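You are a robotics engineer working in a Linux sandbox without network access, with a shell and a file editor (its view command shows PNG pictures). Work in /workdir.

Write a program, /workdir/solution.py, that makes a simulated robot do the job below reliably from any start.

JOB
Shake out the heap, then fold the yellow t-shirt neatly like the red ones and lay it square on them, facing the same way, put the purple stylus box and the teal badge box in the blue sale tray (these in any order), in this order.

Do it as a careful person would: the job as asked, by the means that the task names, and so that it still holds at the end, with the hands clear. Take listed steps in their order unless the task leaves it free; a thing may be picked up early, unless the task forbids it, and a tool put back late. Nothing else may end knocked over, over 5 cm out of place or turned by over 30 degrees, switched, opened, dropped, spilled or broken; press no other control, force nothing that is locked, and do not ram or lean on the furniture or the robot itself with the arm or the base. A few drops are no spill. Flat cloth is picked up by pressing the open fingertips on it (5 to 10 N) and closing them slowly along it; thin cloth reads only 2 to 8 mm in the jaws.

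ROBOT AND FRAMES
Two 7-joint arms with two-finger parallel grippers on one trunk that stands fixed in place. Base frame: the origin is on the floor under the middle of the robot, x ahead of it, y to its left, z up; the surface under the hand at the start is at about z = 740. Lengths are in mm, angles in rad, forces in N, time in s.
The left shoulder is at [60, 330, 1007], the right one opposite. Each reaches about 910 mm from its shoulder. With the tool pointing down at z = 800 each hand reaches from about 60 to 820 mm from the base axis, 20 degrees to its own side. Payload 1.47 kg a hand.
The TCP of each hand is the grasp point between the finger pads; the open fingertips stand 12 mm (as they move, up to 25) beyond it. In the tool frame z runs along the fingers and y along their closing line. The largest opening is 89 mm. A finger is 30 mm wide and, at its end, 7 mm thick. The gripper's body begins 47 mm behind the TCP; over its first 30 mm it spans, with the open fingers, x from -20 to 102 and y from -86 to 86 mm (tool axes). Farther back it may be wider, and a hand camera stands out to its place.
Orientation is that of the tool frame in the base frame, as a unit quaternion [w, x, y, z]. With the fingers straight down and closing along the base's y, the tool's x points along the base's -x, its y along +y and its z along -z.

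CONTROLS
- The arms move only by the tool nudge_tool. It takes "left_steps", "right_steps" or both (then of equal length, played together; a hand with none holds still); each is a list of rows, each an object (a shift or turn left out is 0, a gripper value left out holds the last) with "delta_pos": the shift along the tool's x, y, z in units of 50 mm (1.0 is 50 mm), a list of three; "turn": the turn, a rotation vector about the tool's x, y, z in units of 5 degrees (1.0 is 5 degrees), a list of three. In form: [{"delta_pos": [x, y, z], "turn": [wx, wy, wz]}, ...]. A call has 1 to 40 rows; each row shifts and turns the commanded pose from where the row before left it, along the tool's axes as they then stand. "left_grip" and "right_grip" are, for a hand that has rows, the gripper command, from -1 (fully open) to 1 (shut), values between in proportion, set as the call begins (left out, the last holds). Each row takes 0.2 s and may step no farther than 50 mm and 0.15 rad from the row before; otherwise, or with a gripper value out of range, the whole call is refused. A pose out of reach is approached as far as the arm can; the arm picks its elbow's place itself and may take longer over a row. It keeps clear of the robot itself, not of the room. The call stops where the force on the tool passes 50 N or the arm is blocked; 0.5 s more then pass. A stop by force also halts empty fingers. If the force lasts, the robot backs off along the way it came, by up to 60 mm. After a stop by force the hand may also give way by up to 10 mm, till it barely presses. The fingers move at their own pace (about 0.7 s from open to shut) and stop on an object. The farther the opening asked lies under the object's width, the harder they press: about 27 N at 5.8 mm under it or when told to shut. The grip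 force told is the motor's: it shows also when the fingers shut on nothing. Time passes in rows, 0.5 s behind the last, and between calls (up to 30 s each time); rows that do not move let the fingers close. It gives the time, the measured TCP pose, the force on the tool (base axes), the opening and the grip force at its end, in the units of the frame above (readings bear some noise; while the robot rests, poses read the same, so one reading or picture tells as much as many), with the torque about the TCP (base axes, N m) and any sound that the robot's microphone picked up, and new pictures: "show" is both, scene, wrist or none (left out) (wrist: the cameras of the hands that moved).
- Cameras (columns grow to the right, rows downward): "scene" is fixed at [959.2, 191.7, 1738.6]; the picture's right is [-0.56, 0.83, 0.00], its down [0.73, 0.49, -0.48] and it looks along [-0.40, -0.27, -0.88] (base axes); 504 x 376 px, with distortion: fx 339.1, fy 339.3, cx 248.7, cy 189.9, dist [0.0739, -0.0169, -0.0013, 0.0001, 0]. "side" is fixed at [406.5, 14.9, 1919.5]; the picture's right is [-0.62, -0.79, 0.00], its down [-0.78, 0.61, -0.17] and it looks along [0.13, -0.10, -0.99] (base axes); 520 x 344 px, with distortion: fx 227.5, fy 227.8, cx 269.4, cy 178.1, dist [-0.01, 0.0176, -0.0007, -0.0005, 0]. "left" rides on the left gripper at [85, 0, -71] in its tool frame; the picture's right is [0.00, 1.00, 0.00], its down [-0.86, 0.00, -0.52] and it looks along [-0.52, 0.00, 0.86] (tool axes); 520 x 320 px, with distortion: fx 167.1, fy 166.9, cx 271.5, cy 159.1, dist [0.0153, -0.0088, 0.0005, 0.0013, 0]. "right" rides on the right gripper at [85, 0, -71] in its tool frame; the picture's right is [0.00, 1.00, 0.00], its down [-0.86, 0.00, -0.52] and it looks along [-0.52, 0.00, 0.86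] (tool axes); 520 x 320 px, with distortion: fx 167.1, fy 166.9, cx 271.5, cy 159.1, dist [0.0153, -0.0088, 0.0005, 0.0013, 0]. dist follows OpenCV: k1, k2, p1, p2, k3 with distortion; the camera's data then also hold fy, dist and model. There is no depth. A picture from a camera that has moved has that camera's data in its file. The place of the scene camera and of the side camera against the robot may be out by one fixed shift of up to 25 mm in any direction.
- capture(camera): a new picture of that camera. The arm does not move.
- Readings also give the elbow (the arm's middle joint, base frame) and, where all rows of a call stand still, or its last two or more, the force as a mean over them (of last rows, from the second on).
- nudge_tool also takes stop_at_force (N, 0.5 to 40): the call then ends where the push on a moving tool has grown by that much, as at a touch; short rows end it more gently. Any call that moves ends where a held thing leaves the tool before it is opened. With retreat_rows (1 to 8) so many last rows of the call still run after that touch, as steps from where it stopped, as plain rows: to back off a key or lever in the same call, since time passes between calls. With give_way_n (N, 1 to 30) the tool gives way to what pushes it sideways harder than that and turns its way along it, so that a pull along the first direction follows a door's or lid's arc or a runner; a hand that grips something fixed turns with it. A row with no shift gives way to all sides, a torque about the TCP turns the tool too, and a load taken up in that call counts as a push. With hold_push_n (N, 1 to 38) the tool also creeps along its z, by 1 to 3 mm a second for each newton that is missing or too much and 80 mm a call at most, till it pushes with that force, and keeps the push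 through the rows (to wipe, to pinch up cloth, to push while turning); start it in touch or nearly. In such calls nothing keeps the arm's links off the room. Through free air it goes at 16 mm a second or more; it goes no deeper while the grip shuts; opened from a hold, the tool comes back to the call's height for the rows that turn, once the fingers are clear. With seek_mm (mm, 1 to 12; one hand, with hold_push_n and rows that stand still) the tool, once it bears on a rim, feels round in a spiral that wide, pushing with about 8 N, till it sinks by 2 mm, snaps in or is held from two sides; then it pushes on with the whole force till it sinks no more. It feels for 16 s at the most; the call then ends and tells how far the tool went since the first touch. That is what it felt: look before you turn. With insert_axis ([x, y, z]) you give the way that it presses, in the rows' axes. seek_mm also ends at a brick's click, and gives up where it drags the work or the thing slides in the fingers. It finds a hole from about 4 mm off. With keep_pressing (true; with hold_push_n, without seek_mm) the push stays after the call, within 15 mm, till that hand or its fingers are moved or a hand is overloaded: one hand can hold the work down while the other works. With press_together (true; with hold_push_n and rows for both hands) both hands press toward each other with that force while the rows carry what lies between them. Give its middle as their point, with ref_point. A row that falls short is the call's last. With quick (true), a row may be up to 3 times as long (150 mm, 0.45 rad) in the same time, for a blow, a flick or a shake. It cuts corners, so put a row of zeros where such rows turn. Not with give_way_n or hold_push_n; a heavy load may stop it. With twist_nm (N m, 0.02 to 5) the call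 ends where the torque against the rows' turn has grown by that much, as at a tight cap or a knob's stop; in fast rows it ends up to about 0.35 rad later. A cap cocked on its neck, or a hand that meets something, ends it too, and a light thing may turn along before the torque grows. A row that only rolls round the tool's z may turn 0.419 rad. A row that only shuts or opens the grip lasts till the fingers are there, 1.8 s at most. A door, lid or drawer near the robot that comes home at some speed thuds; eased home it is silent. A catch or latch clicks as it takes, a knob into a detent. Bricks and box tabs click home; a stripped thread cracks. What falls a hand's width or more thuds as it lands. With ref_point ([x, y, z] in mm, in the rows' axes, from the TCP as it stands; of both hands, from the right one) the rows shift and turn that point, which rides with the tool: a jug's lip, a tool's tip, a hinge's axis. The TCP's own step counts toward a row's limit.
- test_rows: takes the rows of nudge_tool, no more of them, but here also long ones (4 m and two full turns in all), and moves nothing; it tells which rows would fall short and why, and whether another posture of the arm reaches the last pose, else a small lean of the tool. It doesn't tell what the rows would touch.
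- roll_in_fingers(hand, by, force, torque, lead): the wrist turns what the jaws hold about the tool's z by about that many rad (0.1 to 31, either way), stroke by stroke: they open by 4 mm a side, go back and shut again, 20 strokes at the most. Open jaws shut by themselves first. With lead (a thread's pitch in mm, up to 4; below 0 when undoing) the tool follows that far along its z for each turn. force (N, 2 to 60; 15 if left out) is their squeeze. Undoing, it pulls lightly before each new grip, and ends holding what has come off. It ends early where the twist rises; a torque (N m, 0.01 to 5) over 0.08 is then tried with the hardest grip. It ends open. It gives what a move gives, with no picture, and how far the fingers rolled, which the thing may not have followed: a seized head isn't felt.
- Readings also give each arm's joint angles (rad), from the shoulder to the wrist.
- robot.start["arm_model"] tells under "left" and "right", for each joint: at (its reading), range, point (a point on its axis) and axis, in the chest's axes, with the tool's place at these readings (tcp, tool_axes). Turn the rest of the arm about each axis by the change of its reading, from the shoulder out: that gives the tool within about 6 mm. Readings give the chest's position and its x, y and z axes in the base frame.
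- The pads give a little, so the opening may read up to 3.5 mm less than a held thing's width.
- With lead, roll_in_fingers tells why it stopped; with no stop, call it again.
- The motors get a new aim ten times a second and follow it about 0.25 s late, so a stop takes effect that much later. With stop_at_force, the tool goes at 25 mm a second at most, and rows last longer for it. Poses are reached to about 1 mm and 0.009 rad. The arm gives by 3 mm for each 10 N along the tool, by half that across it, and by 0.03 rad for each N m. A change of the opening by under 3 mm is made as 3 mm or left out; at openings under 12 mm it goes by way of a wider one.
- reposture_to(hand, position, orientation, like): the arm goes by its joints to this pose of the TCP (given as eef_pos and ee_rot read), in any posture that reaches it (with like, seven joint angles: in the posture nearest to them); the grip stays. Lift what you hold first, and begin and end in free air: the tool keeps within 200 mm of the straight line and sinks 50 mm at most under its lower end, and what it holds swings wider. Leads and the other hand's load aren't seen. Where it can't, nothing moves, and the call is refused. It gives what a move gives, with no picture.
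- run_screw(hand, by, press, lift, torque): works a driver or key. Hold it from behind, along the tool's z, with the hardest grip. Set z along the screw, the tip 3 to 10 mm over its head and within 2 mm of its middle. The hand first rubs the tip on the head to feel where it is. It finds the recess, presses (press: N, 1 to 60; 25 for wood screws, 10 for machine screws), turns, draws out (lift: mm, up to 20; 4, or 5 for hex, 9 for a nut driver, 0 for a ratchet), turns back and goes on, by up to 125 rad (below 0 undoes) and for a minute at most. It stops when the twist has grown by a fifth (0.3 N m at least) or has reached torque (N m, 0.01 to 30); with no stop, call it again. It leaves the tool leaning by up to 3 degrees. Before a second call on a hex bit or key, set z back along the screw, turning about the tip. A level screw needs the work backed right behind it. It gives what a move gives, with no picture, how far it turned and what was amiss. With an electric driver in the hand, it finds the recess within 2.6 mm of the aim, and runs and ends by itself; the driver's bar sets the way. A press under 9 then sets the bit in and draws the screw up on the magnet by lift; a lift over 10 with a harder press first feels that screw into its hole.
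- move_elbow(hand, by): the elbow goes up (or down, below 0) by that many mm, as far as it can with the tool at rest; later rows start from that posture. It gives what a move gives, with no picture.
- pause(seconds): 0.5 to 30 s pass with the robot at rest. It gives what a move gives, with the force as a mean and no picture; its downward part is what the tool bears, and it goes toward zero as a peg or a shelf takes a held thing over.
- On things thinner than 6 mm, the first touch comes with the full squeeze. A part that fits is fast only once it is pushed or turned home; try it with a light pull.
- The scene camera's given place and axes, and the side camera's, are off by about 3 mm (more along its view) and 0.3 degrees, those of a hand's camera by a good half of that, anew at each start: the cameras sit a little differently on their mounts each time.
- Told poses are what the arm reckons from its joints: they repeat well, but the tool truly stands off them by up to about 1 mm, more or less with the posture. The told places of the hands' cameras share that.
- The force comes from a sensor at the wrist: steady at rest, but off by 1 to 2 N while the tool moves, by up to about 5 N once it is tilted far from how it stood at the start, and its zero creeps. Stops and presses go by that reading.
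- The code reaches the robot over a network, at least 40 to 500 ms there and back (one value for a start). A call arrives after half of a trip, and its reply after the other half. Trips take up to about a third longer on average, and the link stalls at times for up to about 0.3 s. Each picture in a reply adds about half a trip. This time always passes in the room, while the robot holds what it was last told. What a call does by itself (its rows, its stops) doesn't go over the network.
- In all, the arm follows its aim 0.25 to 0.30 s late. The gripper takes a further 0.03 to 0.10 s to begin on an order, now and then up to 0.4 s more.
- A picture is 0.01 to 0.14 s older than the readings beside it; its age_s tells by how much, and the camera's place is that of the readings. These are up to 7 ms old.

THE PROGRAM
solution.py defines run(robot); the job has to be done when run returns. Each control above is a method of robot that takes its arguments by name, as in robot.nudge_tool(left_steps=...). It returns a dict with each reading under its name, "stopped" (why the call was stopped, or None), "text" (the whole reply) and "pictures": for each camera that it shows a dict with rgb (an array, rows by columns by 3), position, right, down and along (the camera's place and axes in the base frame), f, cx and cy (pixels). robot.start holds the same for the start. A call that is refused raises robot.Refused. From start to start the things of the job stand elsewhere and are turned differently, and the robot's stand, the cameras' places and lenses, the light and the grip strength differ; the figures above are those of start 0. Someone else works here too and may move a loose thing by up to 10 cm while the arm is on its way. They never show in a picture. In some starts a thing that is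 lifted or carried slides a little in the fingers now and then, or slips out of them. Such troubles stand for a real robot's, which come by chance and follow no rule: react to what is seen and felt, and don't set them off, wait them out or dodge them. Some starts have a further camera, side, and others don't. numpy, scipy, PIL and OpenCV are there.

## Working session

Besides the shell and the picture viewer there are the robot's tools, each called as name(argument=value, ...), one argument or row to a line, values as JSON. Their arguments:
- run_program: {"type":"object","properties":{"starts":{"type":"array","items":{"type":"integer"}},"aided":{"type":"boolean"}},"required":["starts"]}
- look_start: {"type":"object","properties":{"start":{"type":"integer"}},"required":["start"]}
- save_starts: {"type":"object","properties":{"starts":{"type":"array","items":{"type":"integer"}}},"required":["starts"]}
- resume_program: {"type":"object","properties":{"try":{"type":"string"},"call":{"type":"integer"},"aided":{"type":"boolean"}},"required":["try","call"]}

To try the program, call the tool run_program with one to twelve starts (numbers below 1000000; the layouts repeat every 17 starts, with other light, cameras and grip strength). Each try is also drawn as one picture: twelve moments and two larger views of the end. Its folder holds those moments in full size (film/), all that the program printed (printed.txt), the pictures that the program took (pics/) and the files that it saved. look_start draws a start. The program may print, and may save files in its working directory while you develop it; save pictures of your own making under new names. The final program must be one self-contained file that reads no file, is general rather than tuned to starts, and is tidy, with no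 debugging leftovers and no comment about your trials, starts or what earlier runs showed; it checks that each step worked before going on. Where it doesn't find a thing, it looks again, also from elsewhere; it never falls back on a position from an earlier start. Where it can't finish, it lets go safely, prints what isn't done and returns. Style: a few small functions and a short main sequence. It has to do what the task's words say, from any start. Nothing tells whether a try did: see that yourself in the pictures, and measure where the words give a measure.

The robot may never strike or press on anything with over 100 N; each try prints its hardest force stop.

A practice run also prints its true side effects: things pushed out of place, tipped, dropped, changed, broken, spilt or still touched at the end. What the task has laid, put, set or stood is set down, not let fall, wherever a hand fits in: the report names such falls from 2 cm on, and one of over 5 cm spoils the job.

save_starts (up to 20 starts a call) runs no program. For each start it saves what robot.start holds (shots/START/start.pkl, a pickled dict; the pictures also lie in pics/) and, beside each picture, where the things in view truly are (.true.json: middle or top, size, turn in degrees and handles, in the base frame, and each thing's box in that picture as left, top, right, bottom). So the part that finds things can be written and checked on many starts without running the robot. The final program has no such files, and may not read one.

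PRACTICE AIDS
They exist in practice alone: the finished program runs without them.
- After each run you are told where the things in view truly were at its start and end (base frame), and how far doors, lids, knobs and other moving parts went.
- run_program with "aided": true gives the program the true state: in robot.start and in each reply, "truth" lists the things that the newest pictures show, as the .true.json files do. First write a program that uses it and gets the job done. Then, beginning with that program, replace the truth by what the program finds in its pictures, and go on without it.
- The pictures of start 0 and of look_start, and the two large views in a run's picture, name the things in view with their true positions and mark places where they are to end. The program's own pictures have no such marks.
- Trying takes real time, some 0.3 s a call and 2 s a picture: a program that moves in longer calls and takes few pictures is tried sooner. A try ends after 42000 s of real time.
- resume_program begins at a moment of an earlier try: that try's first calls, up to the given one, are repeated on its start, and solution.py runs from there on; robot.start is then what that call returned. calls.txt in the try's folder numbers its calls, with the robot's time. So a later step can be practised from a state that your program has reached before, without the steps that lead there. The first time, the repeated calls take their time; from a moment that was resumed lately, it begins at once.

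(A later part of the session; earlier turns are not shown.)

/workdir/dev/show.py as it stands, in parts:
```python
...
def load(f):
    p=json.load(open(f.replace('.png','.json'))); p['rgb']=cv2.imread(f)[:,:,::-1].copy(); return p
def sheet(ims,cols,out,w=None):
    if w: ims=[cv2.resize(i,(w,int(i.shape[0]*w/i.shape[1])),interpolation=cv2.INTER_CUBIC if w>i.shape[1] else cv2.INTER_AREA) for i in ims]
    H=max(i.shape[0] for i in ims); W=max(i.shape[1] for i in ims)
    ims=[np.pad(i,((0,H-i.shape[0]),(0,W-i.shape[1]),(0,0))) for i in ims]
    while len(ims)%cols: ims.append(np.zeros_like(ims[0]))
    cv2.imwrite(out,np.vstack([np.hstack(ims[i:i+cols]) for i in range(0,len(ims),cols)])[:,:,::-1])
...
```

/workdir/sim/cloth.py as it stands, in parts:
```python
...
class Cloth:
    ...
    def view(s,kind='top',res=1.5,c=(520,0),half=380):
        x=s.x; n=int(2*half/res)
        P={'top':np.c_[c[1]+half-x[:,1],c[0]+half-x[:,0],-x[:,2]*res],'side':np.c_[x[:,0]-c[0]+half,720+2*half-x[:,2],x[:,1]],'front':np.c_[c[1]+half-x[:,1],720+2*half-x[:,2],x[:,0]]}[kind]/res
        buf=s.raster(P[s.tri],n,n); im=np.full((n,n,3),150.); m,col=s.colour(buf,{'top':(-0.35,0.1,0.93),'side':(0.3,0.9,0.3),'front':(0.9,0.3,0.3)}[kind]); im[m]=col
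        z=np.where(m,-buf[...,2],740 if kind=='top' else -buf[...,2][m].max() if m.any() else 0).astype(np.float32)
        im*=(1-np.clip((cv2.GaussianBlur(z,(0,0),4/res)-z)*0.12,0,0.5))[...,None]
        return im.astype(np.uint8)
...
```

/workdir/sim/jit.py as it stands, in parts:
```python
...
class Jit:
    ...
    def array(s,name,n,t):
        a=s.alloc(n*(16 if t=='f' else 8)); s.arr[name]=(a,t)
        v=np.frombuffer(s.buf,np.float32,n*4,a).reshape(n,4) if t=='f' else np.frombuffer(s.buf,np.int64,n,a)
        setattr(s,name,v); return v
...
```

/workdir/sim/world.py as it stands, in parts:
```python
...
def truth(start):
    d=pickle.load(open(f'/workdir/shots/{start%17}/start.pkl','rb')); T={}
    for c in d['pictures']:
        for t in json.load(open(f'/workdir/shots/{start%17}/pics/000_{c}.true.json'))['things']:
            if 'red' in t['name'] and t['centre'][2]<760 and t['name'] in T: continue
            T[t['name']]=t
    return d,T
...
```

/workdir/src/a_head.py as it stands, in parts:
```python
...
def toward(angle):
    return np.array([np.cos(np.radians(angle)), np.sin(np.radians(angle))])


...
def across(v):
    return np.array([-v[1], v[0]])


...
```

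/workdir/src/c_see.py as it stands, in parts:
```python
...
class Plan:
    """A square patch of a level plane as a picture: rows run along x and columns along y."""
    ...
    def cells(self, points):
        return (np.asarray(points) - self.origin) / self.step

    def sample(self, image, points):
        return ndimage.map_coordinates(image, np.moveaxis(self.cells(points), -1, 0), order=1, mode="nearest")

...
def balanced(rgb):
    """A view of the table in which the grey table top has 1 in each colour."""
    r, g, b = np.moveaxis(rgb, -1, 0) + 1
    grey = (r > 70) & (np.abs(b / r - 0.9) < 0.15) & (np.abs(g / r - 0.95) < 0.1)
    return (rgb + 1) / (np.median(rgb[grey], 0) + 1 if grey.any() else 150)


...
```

View /workdir/view/a.png

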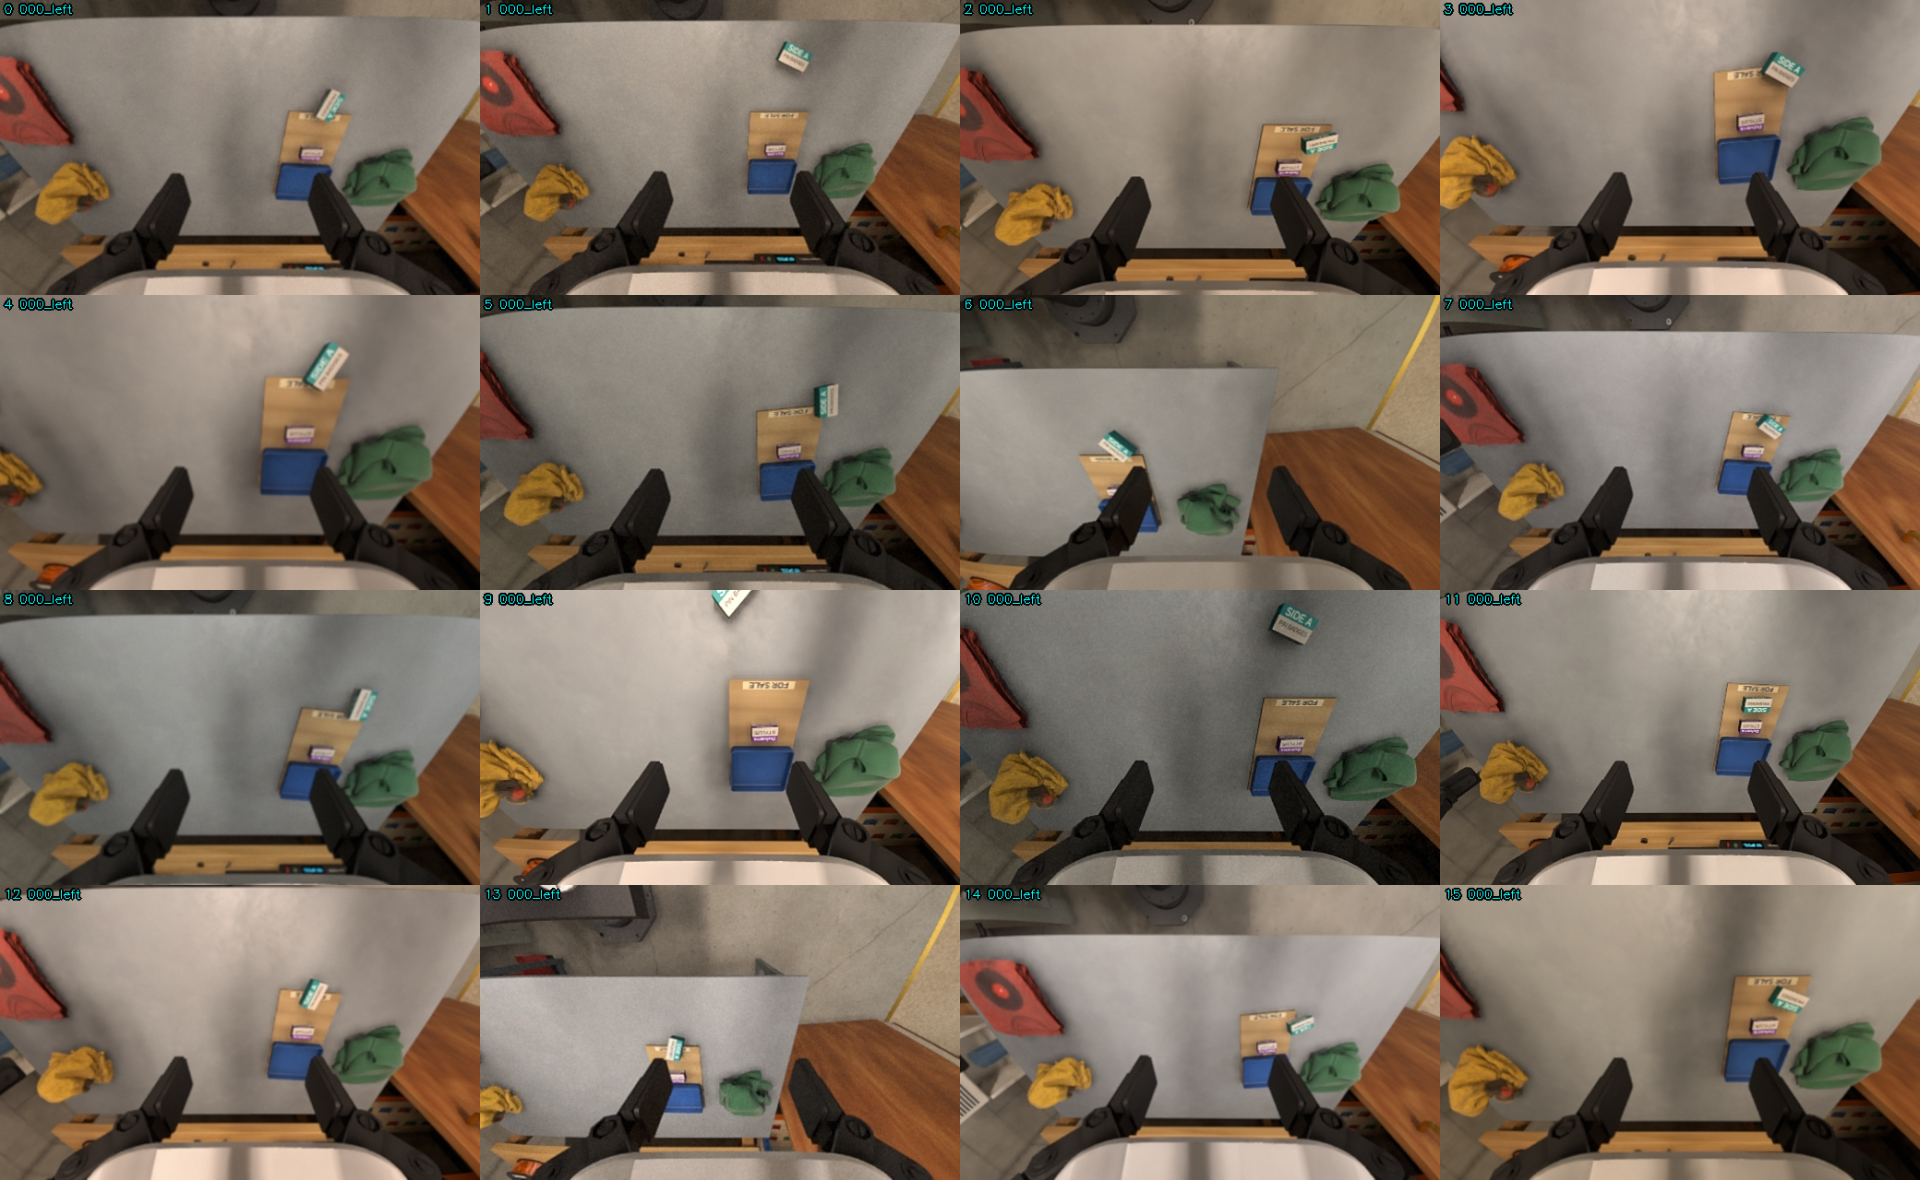

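```bash
cd /workdir; cat sim/run.py sim/t3.py sim/t5.py; sed -n 1,152p sim/world.py; cat > dev/v1.py <<'E'
import sys; sys.path[:0]=['/workdir/dev','/workdir/sim']; from rec import *
import json
ims=[]
for i in range(17):
    p=load(f'/workdir/shots/{i}/pics/000_left.png'); T={t['name']:t for t in json.load(open(f'/workdir/shots/{i}/pics/000_left.true.json'))['things']}
    whole=Plan([560,100],900,0,6).view(p)[0]; gain=(whole+1)[0,0]/balanced(whole)[0,0]
    for n in ('teal badge box','purple stylus box'):
        if n not in T: continue
        t=T[n]; pl=Plan(t['centre'],130,t['centre'][2]+t['size'][2]/2-740,0.7); v=(pl.view(p)[0]+1)/gain
        im=np.clip(v*140,0,255).astype(np.uint8); d=toward(t['yaw']); c=np.array(t['centre'][:2])
        for a in(-1,1):
            for b in (-1,1): cv2.circle(im,tuple(int(q) for q in pl.cells(c+a*d*t['size'][0]/2+b*across(d)*20)[::-1]),2,(255,0,0),-1)
        m=lambda o:np.round(np.mean([[pl.sample(v[...,k],(c+o*across(d)+s*d)[None])[0] for k in range(3)] for s in range(-24,25,3)],0),2)
        print(i,n[:4],t['tilt'],m(12),m(-12)); ims.append(lab(im[::-1,::-1],f"{i} t{t['tilt']} {t['yaw']}"))
sheet(ims,9,'/workdir/view/a.png')
E
python3 dev/v1.py
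```

```text
import sys,time,os,glob,pickle; sys.path[:0]=['/workdir/dev','/workdir/sim']; from show import *; from world import *
def program(extra=''):
    G={}; exec(compile(''.join(open(f).read() for f in sorted(glob.glob('/workdir/src/?_*.py'))),'prog','exec'),G); return G
def make(k,c=None,**kw):
    w=World(k,c,**kw); x=np.load(f'/workdir/sim/heaps/{k%40}.npy'); a=k//40*1.3; x[:,:2]=x[:,:2]@np.array([[np.cos(a),np.sin(a)],[-np.sin(a),np.cos(a)]]); x[:,:2]+=w.T['yellow t-shirt']['centre'][:2]; w.c.set(x)
    w.lane=(w.pile[1]+107+w.tray[1]-85)/2; return w
def held_uv(w): return {h:w.c.uv[g['i']].mean(0).round().tolist()+[np.ptp(w.c.uv[g['i']],axis=0).max().round()] for h,g in w.held.items() if g}
from run import *
G=program(); globals().update({k:v for k,v in G.items() if k[0]!='_'})
c=Cloth(drag=0.002,ndamp=0.5); ims=[]
for k in range(int(sys.argv[1]),int(sys.argv[2])):
    w=make(k,c); arms=Arms(w); lane=w.lane; t=time.time(); got=[]
    rel=release
    def r2(*a,**kw): got.append(held_uv(w)); rel(*a,**kw)
    G['release']=r2
    def snap(): ims.append(lab(c.view(c=(560,lane),res=2.2),f'{k} {w.lies_open()} '+str(list(got[-1].values())).replace('.0','').replace('np.float64','').replace(' ','')))
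    hp=np.array(w.T['yellow t-shirt']['centre'][:2]); p=photograph(arms,{'right':pose(hp-[50,0],300,0,20)}); s=Sight(p,hp,400,10)
    e=hang_and_trail(arms,'right',corner_grip('right',s,s.farthest(s.middle)),lane); s=look_at_shirt(arms,lane); snap()
    e=hang_and_trail(arms,'left',corner_grip('left',s,s.farthest(e)),lane); s=look_at_shirt(arms,lane); snap()
    b=s.farthest(e); g,turn=pair_grips(s,s.farthest(b),b); E=spread(arms,g,lane,turn); s=look_at_shirt(arms,lane); snap()
    apex=s.outline[s.outline[:,0].argmax()]; ends=[s.outline[(s.outline@v).argmax()] for v in([-0.6,0.8],[-0.6,-0.8])]; e=min(ends,key=lambda e:distance(e,apex))
    g,turn=pair_grips(s,apex,e); E=spread(arms,g,lane,turn); s=look_at_shirt(arms,lane); snap()
    print(k,round(time.time()-t),round(w.awake),c.crossings())
    pickle.dump(ims,open(f'/tmp/ims{sys.argv[1]}.pk','wb'))
from run import *
G={}; exec(open('/workdir/solution.py').read(),G); os.chdir('/tmp'); open('log.txt','w')
c=Cloth(kb=0.015,drag=0.002,ndamp=0.5); w=make(1,c)
if sys.argv[1]=='1': c.flat((500,0),170,-1); w.start['time_s']=70
G['run'](w); print(open('log.txt').read())
"""The robot's API on my own cloth model (idealised pinch, no rigid things but pile, board and tray as obstacles)."""
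import sys, json, pickle, numpy as np, cv2
sys.path[:0]=['/workdir/dev','/workdir/sim']; import kin, geo
from cloth import Cloth
from scipy.spatial.transform import Rotation as Rot
H=('left','right')
def truth(start):
    d=pickle.load(open(f'/workdir/shots/{start%17}/start.pkl','rb')); T={}
    for c in d['pictures']:
        for t in json.load(open(f'/workdir/shots/{start%17}/pics/000_{c}.true.json'))['things']:
            if 'red' in t['name'] and t['centre'][2]<760 and t['name'] in T: continue
            T[t['name']]=t
    return d,T
def tip(w): return 25-13*(w/89)**2.6
def seg(a,b,c,d):
    t=np.linspace(0,1,9)[:,None]; return np.linalg.norm((a+t*(b-a))[:,None]-(c+t*(d-c)),axis=2).min()
class World:
    class Refused(Exception): pass
    def __init__(s,start,cloth=None,verbose=True):
        d,s.T=truth(start); s.rng=np.random.RandomState(start); s.c=cloth or Cloth(); s.verbose=verbose; s.warn=[]; s.film=[]
        s.p={h:np.array(d[h+'_eef_pos']) for h in H}; s.R={h:Rot.from_quat(np.roll(d[h+'_ee_rot'],-1)) for h in H}; s.q={h:np.array(d[h+'_joint angles']) for h in H}
        s.w={h:89. for h in H}; s.wt=dict(s.w); s.held={h:None for h in H}; s.t=0; s.n=0; s.awake=0; s.calm=99; s.F={h:np.zeros(3) for h in H}; s.lat=s.rng.uniform(0.1,0.6)
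        r=s.T['folded red t-shirt']['centre']; y=s.T['sale tray']['top']; s.pile=np.array(r[:2]); s.xe=y[0]-440; s.tray=y
        s.c.boxes([((r[0]-116,r[1]-102,700),(r[0]+116,r[1]+102,781),14,0.6),((y[0]-240,y[1]-85,700),(y[0]+80,y[1]+85,749),12,0.6),((y[0]-75,y[1]-80,700),(y[0]+75,y[1]+80,777),10,0.5)],s.xe)
        s.cam=d['pictures']['left']; s.start=dict(d); s.start['truth']=list(s.T.values()); s.onstep=None; s.rays=None
    def say(s,*a):
        s.warn.append(' '.join(map(str,a)))
        if s.verbose: print('!! call',s.n,*a)
    def heap(s,seed):
        c=s.c; g=np.random.RandomState(seed); at=np.array(s.T['yellow t-shirt']['centre'][:2]); c.boxes_keep=c.j.nbox[0]; c.j.nbox[0]=1
        c.flat(at,g.uniform(0,360),g.choice([-1,1])); i=np.where(np.linalg.norm(c.uv-[g.uniform(-120,120),g.uniform(60,380)],axis=1)<20)[0]
        for to,T in(((0,0,520),1.6),((0,0,0),0.8),((0,0,-400),1.6)):
            x0=c.x[i]; n=int(T/c.DT)
            for k in range(1,n+1): c.step(i,x0+np.array(to)*(1-np.cos(np.pi*k/n))/2)
        for k in range(60): c.step()
        x=c.x; x[:,:2]+=at-x[:,:2].mean(0); c.set(x); c.j.nbox[0]=c.boxes_keep
    def grab(s,h):
        x=s.c.x; l=s.R[h].inv().apply(x-s.p[h]); w=s.w[h]; t=tip(w)
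        d=np.hypot(np.maximum(abs(l[:,0])-15,0),np.maximum(abs(l[:,1])-w/2,0)); ok=(l[:,2]<t+14)&(l[:,2]>-35)
        o=s.held[H[1-H.index(h)]]
        if o is not None: ok[o['i']]=False
        i=np.where(ok&(d<5))[0]
        if len(i)<4: i=np.where(ok&(d<10))[0]
        if not len(i): s.w[h]=0.; return
        to=l[i].copy(); mid=np.clip(l[i,1].mean(),-w/2,w/2); half=np.abs(l[i,1]-mid).max()
        to[:,1]=(l[i,1]-mid)*0.45; to[:,2]-=0.85*(half-abs(l[i,1]-mid))+2
        from scipy.sparse.csgraph import connected_components
        k=connected_components(np.linalg.norm(s.c.uv[i][:,None]-s.c.uv[i],axis=2)<30)[0]
        s.held[h]=dict(i=i,a=l[i],b=to,t=s.t); s.w[h]=min(3.3+0.35*max(len(i)-6,0)+1.5*(k-1),14)
    def tick(s):
        s.t+=0.02; I=[];X=[]
        for h in H:
            if s.wt[h]<1 and s.w[h]>14.5: s.grab(h)
            elif s.wt[h]>s.w[h]+3: s.held[h]=None; s.w[h]=s.wt[h]
            elif s.wt[h]>=1: s.w[h]=s.wt[h]
            g=s.held[h]
            if g:
                k=min((s.t-g['t'])/0.6,1); x=s.p[h]+s.R[h].apply(g['a']+(g['b']-g['a'])*k); x[:,2]=np.maximum(x[:,2],741.3); I.append(g['i']); X.append(x)
        if I: s.calm=0
        if s.calm<25:
            s.c.step(*((np.concatenate(I),np.vstack(X)) if I else ())); s.awake+=0.02
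            s.calm=s.calm+1 if np.percentile(s.c.speed(),97)<12 else 0
            if s.onstep: s.onstep(s)
        for h in H: s.F[h]=0.7*s.F[h]+0.3*(s.c.j.F[s.held[h]['i'],:3].sum(0)/20*1.25 if s.held[h] else 0)
    def check(s,h,p,R):
        s.q[h],e=kin.ik(h,p,R.as_matrix(),s.q[h]*[1,1,.8,1,.9,1,1],25)
        if e>2:
            q=s.q[h]*[1,1,.3,1,.3,1,1]; q[3]=max(q[3],1.2); q,e2=kin.ik(h,p,R.as_matrix(),q,80)
            if e2<e: s.q[h],e=q,e2
        return e
    def clearance(s):
        C={}
        for h in H:
            x,R,P,A=kin.fk(h,s.q[h]); C[h]=[(P[0]-[0,0,267],P[0],65),(P[0],P[3],60),(P[3],P[4],55),(P[4],P[6],50),(P[6],x-70*R[:,2],42),(x-62*R[:,2]-65*R[:,1],x-62*R[:,2]+65*R[:,1],22),(x-62*R[:,2],x-62*R[:,2]+80*R[:,0],22)]
        own=min(seg(*C[h][0][:2],*b[:2])-65-b[2] for h in H for b in C[h][3:])
        return min(own,min(seg(*a[:2],*b[:2])-a[2]-b[2] for a in C['left'] for b in C['right']))
    def nudge_tool(s,**k):
        s.n+=1; path={}; N=0; stopped=None
        for _ in range(int(s.lat/2/0.02)): s.tick()
        for h in H:
            rows=k.get(h+'_steps')
            if not rows: continue
            if len(rows)>40 or N not in(0,len(rows)): raise s.Refused('rows')
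            N=len(rows); p,R=s.p[h],s.R[h]; P=[p]; Q=[R]
            for row in rows:
                d=50*np.array(row.get('delta_pos',[0,0,0.])); t=np.radians(5*np.array(row.get('turn',[0,0,0.]))); m=3 if k.get('quick') else 1
                if np.linalg.norm(d)>50*m+1e-6 or np.linalg.norm(t)>0.15*m+1e-6: raise s.Refused(f'row too long {d} {t}')
                p=p+R.apply(d); R=R*Rot.from_rotvec(t); P.append(p); Q.append(R)
            path[h]=(np.array(P),Rot.concatenate(Q))
        dur=np.full(N,0.2); step=np.max([np.linalg.norm(np.diff(P,axis=0),axis=1) for P,_ in path.values()],0)
        if k.get('stop_at_force'): dur=np.maximum(dur,step/25)
        if any(h+'_grip' in k for h in path) and step[0]<0.05 and any(abs(44.5*(1-k[h+'_grip'])-s.w[h])>8 for h in path if h+'_grip' in k): dur[0]=1.0
        T=np.r_[0,np.cumsum(dur)]; a=b=0.; t=0; end=T[-1]; F0={h:s.F[h].copy() for h in H}; row=-1; worst={}; near=1e9; gripped=False
        from scipy.spatial.transform import Slerp
        sl={h:Slerp(T,Q) for h,(P,Q) in path.items()}; f={h:[P[0].copy(),P[0].copy()] for h,(P,Q) in path.items()}
        while t<end+0.5:
            t+=0.02; u=float(np.clip(t-0.11,0,end)); a+=(u-a)*0.22; b+=(a-b)*0.22
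            if t>0.12 and not gripped:
                gripped=True
                for h in path:
                    if h+'_grip' in k: s.wt[h]=44.5*(1-k[h+'_grip'])
            for h,(P,Q) in path.items():
                aim=np.array([np.interp(u,T,P[:,i]) for i in range(3)]); f[h][0]+=(aim-f[h][0])*0.22; f[h][1]+=(f[h][0]-f[h][1])*0.22
                s.p[h]=f[h][1].copy(); s.R[h]=sl[h](min(b,T[-1]))
                if k.get('stop_at_force') and not stopped and np.linalg.norm(s.F[h]-F0[h])>k['stop_at_force']: stopped='the force on the tool changed by as much as was asked'; end=min(u,end)
            r=np.searchsorted(T,b)
            if r!=row or t>=end+0.5:
                row=r
                for h in path:
                    e=s.check(h,s.p[h],s.R[h])
                    if e>max(worst.get(h,(0,))[0],3): worst[h]=(round(e),s.p[h].round(),s.q[h].round(1))
                near=min(near,s.clearance())
            s.tick()
        for h,(P,Q) in path.items(): s.p[h]=np.array([np.interp(end,T,P[:,i]) for i in range(3)]); s.R[h]=sl[h](end)
        for h,v in worst.items(): s.say(h,'short',*v)
        if near<5: s.say('arms close',round(near))
        for h in H:
            if np.linalg.norm(s.F[h])>12: s.say(h,'pulls',s.F[h].round())
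        for _ in range(int(s.lat/2/0.02)): s.tick()
        return s.reply(stopped,list(path) if k.get('show') in('wrist','both') else [])
    def reposture_to(s,hand,position,orientation,like):
        s.n+=1; s.p[hand]=np.array(position,float); s.R[hand]=Rot.from_quat(np.roll(orientation,-1)); s.q[hand],e=kin.ik(hand,s.p[hand],s.R[hand].as_matrix(),like); s.t+=4; return s.reply()
    def pause(s,seconds):
        s.n+=1
        for _ in range(int(seconds/0.02)): s.tick()
        return s.reply()
    def capture(s,camera): s.n+=1; return s.reply(None,[camera])
    def reply(s,stopped=None,cams=()):
        r=dict(stopped=stopped,text='',time_s=round(s.t,1),pictures={c:s.picture(c) for c in cams if c in H}); x=s.c.x; K=s.c.key
        for h in H: r.update({h+'_eef_pos':s.p[h].round(1).tolist(),h+'_ee_rot':np.roll(s.R[h].as_quat(),1).tolist(),h+'_wrist_force':s.F[h].round(1).tolist(),h+'_width':round(s.w[h],1),h+'_joint angles':s.q[h].tolist()})
        r['truth']=[dict(name='yellow t-shirt',own_corners=x[[K[k] for k in('H0','H1','S0','S1')]].round().tolist(),neck=x[K['N']].round().tolist(),lies_open=s.lies_open())]
        return r
    def lies_open(s):
        c=s.c; P=np.c_[(c.x[:,:2]-c.x[:,:2].min(0))/3,c.x[:,2]]; a=(c.raster(P[c.tri],300,300)[...,3]>=0).sum()*9
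        e=c.uv[c.tri[c.face<0]]; p,q=e[:,1]-e[:,0],e[:,2]-e[:,0]; return round(a/np.abs(p[:,0]*q[:,1]-p[:,1]*q[:,0]).sum()*2,2)
    def picture(s,h):
        R=s.R[h]; p={k:s.cam[k] for k in('f','fy','cx','cy','dist')}
        p.update(position=s.p[h]+R.apply([85,0,-71]),right=R.apply([0,1,0]),down=R.apply([-0.856,0,-0.517]),along=R.apply([-0.517,0,0.856]))
        if s.rays is None:
            u,v=np.meshgrid(np.arange(520.),np.arange(320.)); s.rays=cv2.undistortPoints(np.stack([u,v],-1).reshape(-1,1,2),np.array([[p['f'],0,p['cx']],[0,p['fy'],p['cy']],[0,0,1]]),np.array(p['dist'])).reshape(320,520,2)
        D=p['along']+s.rays[...,:1]*p['right']+s.rays[...,1:]*p['down']; o=p['position']; hit=lambda z:(o+D*((z-o[2])/np.minimum(D[...,2:],-1e-3)))
        P=hit(740); depth=(740-o[2])/np.minimum(D[...,2],-1e-3); im=np.empty((320,520,3)); im[:]=(165,152,142); im*=(1+0.08*np.sin(P[...,:1]/90+P[...,1:2]/140)); im[P[...,0]<s.xe]=(45,42,40)
        im[(abs(P[...,0]-s.tray[0]+80)<160)&(abs(P[...,1]-s.tray[1])<85)]=(205,155,95); Q=hit(770); im[(abs(Q[...,0]-s.tray[0])<75)&(abs(Q[...,1]-s.tray[1])<80)]=(55,78,135)
        for z in(745,760,781): Q=hit(z); m=(abs(Q[...,0]-s.pile[0])<116)&(abs(Q[...,1]-s.pile[1])<102); im[m]=(190,72,55); depth[m]=((z-o[2])/np.minimum(D[...,2],-1e-3))[m]
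        x=s.c.x; uv=geo.proj(p,x); z=(x-o)@p['along']; bad=(uv[:,0]==-99)[s.c.tri].any(1); tri=np.c_[uv,z][s.c.tri]; tri[bad]=0
        buf=s.c.raster(tri,520,320); buf[buf[...,2]>depth+3]=(0,0,1e9,-1); m,col=s.c.colour(buf); im[m]=col
        zz=np.where(m,o[2]+D[...,2]*buf[...,2],740).astype(np.float32); im*=(1-np.clip((cv2.GaussianBlur(zz,(0,0),2)-zz)*0.1,0,0.45))[...,None]
        for g in(-1,1):
            w=s.w[h]/2; t=tip(s.w[h]); F=np.array([[a,g*b,c] for a in(-15,15) for b,c in((w,t),(w+7,t),(w,-20),(w+22,-20),(w+25,-45),(30,-47))])
            cv2.fillConvexPoly(im,cv2.convexHull(geo.proj(p,s.p[h]+R.apply(F)).astype(np.int32)),(35,32,30))
        im[290:]=(190,180,170); im=cv2.GaussianBlur(im,(0,0),0.9)+s.rng.normal(0,2.5,im.shape)
        p['rgb']=np.clip(im,0,255).astype(np.uint8); return p
0 teal 8 [0.95 1.29 1.27] [1.3  1.21 1.14]
0 purp 0 [1.1  0.85 1.18] [1.37 1.28 1.2 ]
1 teal 0 [1.08 1.42 1.38] [1.63 1.53 1.44]
1 purp 0 [0.98 0.73 1.01] [1.29 1.2  1.12]
2 teal 0 [1.07 1.46 1.43] [1.63 1.56 1.48]
2 purp 0 [1.35 1.12 1.47] [1.53 1.45 1.38]
3 teal 0 [0.9  1.19 1.15] [1.35 1.26 1.19]
3 purp 0 [1.11 0.87 1.18] [1.25 1.16 1.08]
4 teal 9 [1.1  1.48 1.49] [1.61 1.51 1.42]
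4 purp 0 [1.04 0.8  1.1 ] [1.29 1.2  1.12]
5 teal 11 [1.03 1.4  1.38] [1.45 1.36 1.29]
5 purp 0 [1.16 0.91 1.25] [1.39 1.31 1.23]
6 teal 7 [1.   1.39 1.38] [1.49 1.42 1.34]
6 purp 0 [0.21 0.19 0.17] [0.61 0.57 0.53]
7 teal 0 [0.99 1.42 1.41] [1.55 1.47 1.4 ]
7 purp 0 [1.15 0.89 1.24] [1.46 1.36 1.29]
8 teal 9 [1.1  1.47 1.46] [1.62 1.55 1.49]
8 purp 0 [1.24 1.02 1.35] [1.53 1.44 1.4 ]
9 teal 0 [1.28 1.44 1.44] [1.33 1.4  1.41]
9 purp 0 [1.02 0.79 1.1 ] [1.19 1.1  1.03]
10 teal 0 [0.87 1.16 1.13] [1.33 1.25 1.16]
10 purp 0 [1.27 0.99 1.37] [1.45 1.35 1.27]
11 teal 0 [1.   1.39 1.35] [1.48 1.41 1.33]
11 purp 0 [1.12 0.85 1.23] [1.38 1.3  1.21]
12 teal 0 [1.05 1.43 1.41] [1.61 1.53 1.42]
12 purp 0 [1.06 0.81 1.1 ] [1.37 1.29 1.2 ]
13 teal 13 [1.09 1.44 1.43] [1.44 1.39 1.32]
13 purp 0 [1.1  0.89 1.15] [1.28 1.22 1.16]
14 teal 11 [1.03 1.37 1.37] [1.53 1.5  1.44]
14 purp 0 [1.19 0.97 1.25] [1.45 1.37 1.31]
15 teal 0 [1.05 1.42 1.4 ] [1.53 1.44 1.37]
15 purp 0 [1.17 0.91 1.26] [1.4  1.31 1.23]
16 teal 17 [1.06 1.33 1.3 ] [0.92 1.03 0.96]
16 purp 0 [1.19 0.95 1.26] [1.43 1.33 1.25]
```

View /workdir/view/a.png

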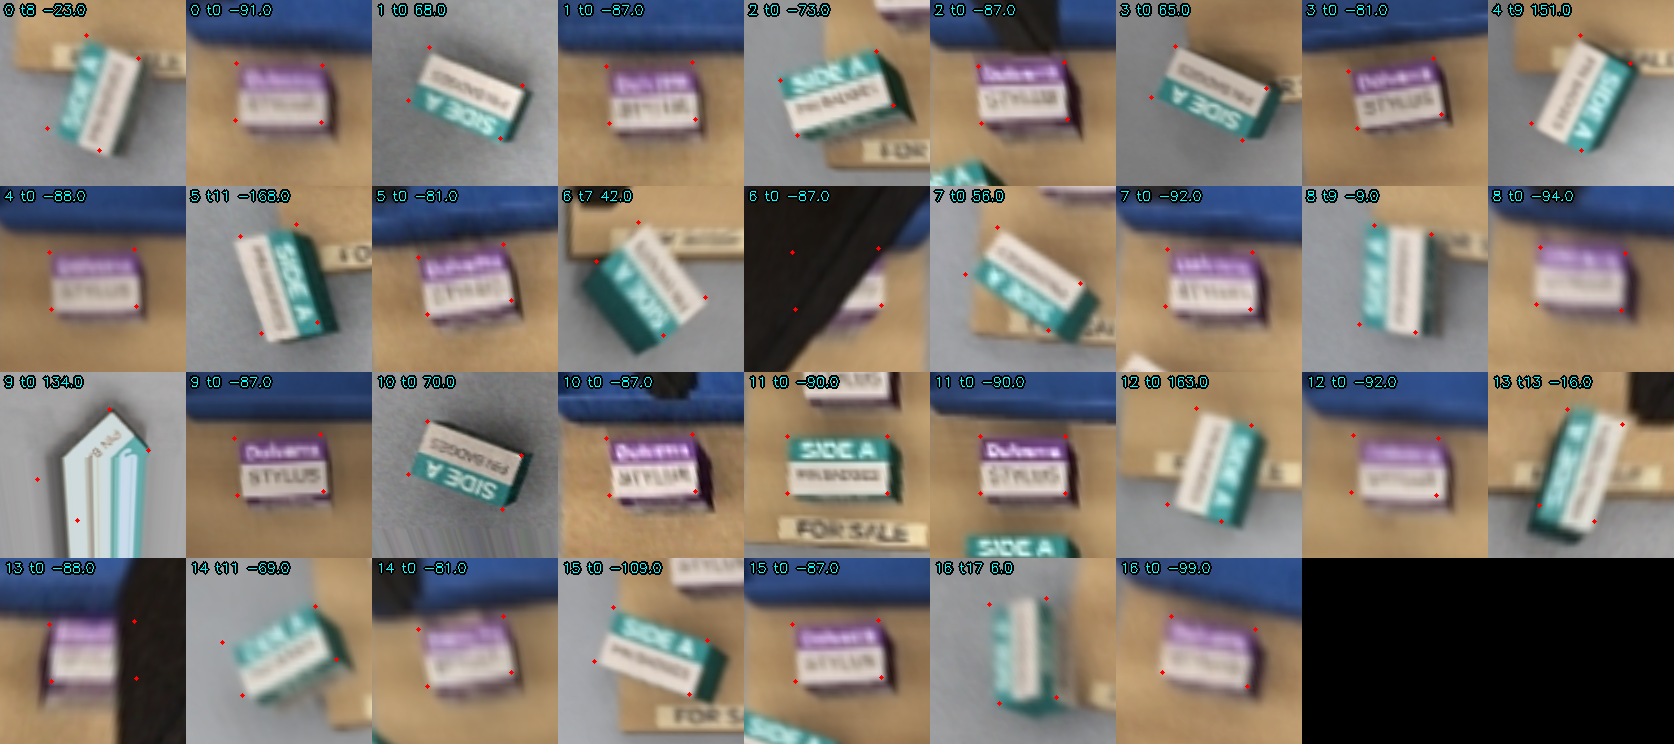

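```bash
cd /workdir; cat > dev/v2.py <<'E'
import sys; sys.path[:0]=['/workdir/dev','/workdir/sim']; from run import *
for i in range(17):
    d,T=truth(i); p=T['folded red t-shirt']; y=T['sale tray']; b=T['sale board']; t=T['teal badge box']; h=T['yellow t-shirt']
    print(i,'pile',p['centre'][:2],p['yaw'],'xe',y['top'][0]-440,'near-xe',p['centre'][0]-114-y['top'][0]+440,'tray',y['top'][:2],y['yaw'],'teal',t['centre'][:2],'heap',h['centre'][:2],'gap',y['top'][1]-85-p['centre'][1]-102, 'side' in d['pictures'])
E
python3 dev/v2.py; cat dev/kin.py | head -40
```

```text
0 pile [406.0, -524.0] -91.0 xe 236.0 near-xe 56.0 tray [676.0, 254.0] -94.0 teal [413.0, 279.0] heap [711.0, -528.0] gap 591.0 True
import numpy as np, pickle
from scipy.spatial.transform import Rotation as Rot
M=pickle.load(open('/workdir/shots/0/start.pkl','rb'))['arm_model']
def rotm(a,t):
    K=np.array([[0,-a[2],a[1]],[a[2],0,-a[0]],[-a[1],a[0],0]]); return np.eye(3)+np.sin(t)*K+(1-np.cos(t))*K@K
def fk(h,q):
    m=M[h]; R=np.eye(3); t=np.array([0,0,1007.]); P=[];A=[]
    for i in range(7):
        a=np.array(m['axis'][i]); p=np.array(m['point'][i]); P.append(R@p+t); A.append(R@a)
        r=rotm(a/np.linalg.norm(a),q[i]-m['at'][i]); t=t+R@(p-r@p); R=R@r
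    return R@m['tcp']+t, R@np.array(m['tool_axes']).T, np.array(P), np.array(A)
def ik(h,p,R,q,it=60):
    lo,hi=np.array(M[h]['range']).T; q=np.array(q,float)
    for _ in range(it):
        x,Q,P,A=fk(h,q); e=np.r_[p-x,200*Rot.from_matrix(R@Q.T).as_rotvec()]
        if np.linalg.norm(e)<0.5: break
        J=np.vstack([np.cross(A,x-P).T,200*A.T])
        for _ in range(2):
            dq=J.T@np.linalg.solve(J@J.T+100*np.eye(6),e)
            stuck=((q<=lo)&(dq<0))|((q>=hi)&(dq>0)); J[:,stuck]=0
        q=np.clip(q+dq*min(1,0.3/np.abs(dq).max()),lo,hi)
    return q,np.linalg.norm(e)
if __name__=='__main__':
    import sys; sys.path.insert(0,'dev'); from base0 import down
    print(fk('right',[2.429, -0.906, -2.349, 1.531, -0.871, 0.684, -2.759])[:2])
    for z in (745,1000,1200,1400,1500):
      for lean in (0,20,45,90):
        out=[]
        for y in (500,330,150,0,-150):
            best=0; q=M['left']['at']
            for x in range(400,1100,20):
                d=np.degrees(np.arctan2(y-330,x-60))
                q,e=ik('left',np.array([x,y,z]),down(d+90,lean,d).as_matrix(),q)
                if e<1: best=x
            out.append(best)
        print(z,lean,out)Traceback (most recent call last):
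  File "/workdir/dev/v2.py", line 3, in <module>
    d,T=truth(i); p=T['folded red t-shirt']; y=T['sale tray']; b=T['sale board']; t=T['teal badge box']; h=T['yellow t-shirt']
                                                                 ~^^^^^^^^^^^^^^
KeyError: 'sale board'
```

```bash
cd /workdir; sed -i "s/ b=T\['sale board'\];//" dev/v2.py; python3 dev/v2.py
```

```text
0 pile [406.0, -524.0] -91.0 xe 236.0 near-xe 56.0 tray [676.0, 254.0] -94.0 teal [413.0, 279.0] heap [711.0, -528.0] gap 591.0 True
1 pile [395.0, -360.0] -88.0 xe 245.0 near-xe 36.0 tray [685.0, 405.0] -90.0 teal [307.0, 415.0] heap [751.0, -399.0] gap 578.0 True
2 pile [462.0, -362.0] -86.0 xe 283.0 near-xe 65.0 tray [723.0, 420.0] -90.0 teal [523.0, 474.0] heap [781.0, -376.0] gap 595.0 True
3 pile [357.0, -535.0] -94.0 xe 189.0 near-xe 54.0 tray [629.0, 272.0] -84.0 teal [394.0, 303.0] heap [673.0, -539.0] gap 620.0 True
4 pile [341.0, -504.0] -88.0 xe 198.0 near-xe 29.0 tray [638.0, 277.0] -91.0 teal [379.0, 303.0] heap [675.0, -559.0] gap 594.0 True
5 pile [393.0, -370.0] -91.0 xe 230.0 near-xe 49.0 tray [670.0, 434.0] -84.0 teal [410.0, 482.0] heap [710.0, -351.0] gap 617.0 True
6 pile [442.0, -417.0] -89.0 xe 295.0 near-xe 33.0 tray [735.0, 355.0] -90.0 teal [459.0, 395.0] heap [790.0, -454.0] gap 585.0 True
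7 pile [461.0, -392.0] -85.0 xe 280.0 near-xe 67.0 tray [720.0, 419.0] -95.0 teal [513.0, 463.0] heap [777.0, -361.0] gap 624.0 True
8 pile [449.0, -447.0] -88.0 xe 279.0 near-xe 56.0 tray [719.0, 384.0] -97.0 teal [460.0, 459.0] heap [753.0, -395.0] gap 644.0 True
9 pile [406.0, -388.0] -87.0 xe 245.0 near-xe 47.0 tray [685.0, 405.0] -90.0 teal [304.0, 332.0] heap [721.0, -350.0] gap 606.0 True
10 pile [402.0, -364.0] -90.0 xe 245.0 near-xe 43.0 tray [685.0, 405.0] -90.0 teal [307.0, 344.0] heap [725.0, -372.0] gap 582.0 True
11 pile [344.0, -543.0] -90.0 xe 193.0 near-xe 37.0 tray [633.0, 264.0] -93.0 teal [443.0, 274.0] heap [695.0, -541.0] gap 620.0 True
12 pile [407.0, -409.0] -87.0 xe 247.0 near-xe 46.0 tray [687.0, 364.0] -95.0 teal [451.0, 381.0] heap [729.0, -388.0] gap 586.0 True
13 pile [455.0, -318.0] -86.0 xe 294.0 near-xe 47.0 tray [734.0, 469.0] -91.0 teal [492.0, 491.0] heap [783.0, -328.0] gap 600.0 True
14 pile [452.0, -320.0] -87.0 xe 290.0 near-xe 48.0 tray [730.0, 466.0] -84.0 teal [525.0, 542.0] heap [775.0, -324.0] gap 599.0 True
15 pile [412.0, -330.0] -93.0 xe 235.0 near-xe 63.0 tray [675.0, 480.0] -90.0 teal [484.0, 519.0] heap [751.0, -345.0] gap 623.0 True
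16 pile [402.0, -331.0] -81.0 xe 229.0 near-xe 59.0 tray [669.0, 448.0] -102.0 teal [475.0, 581.0] heap [750.0, -332.0] gap 592.0 True
```

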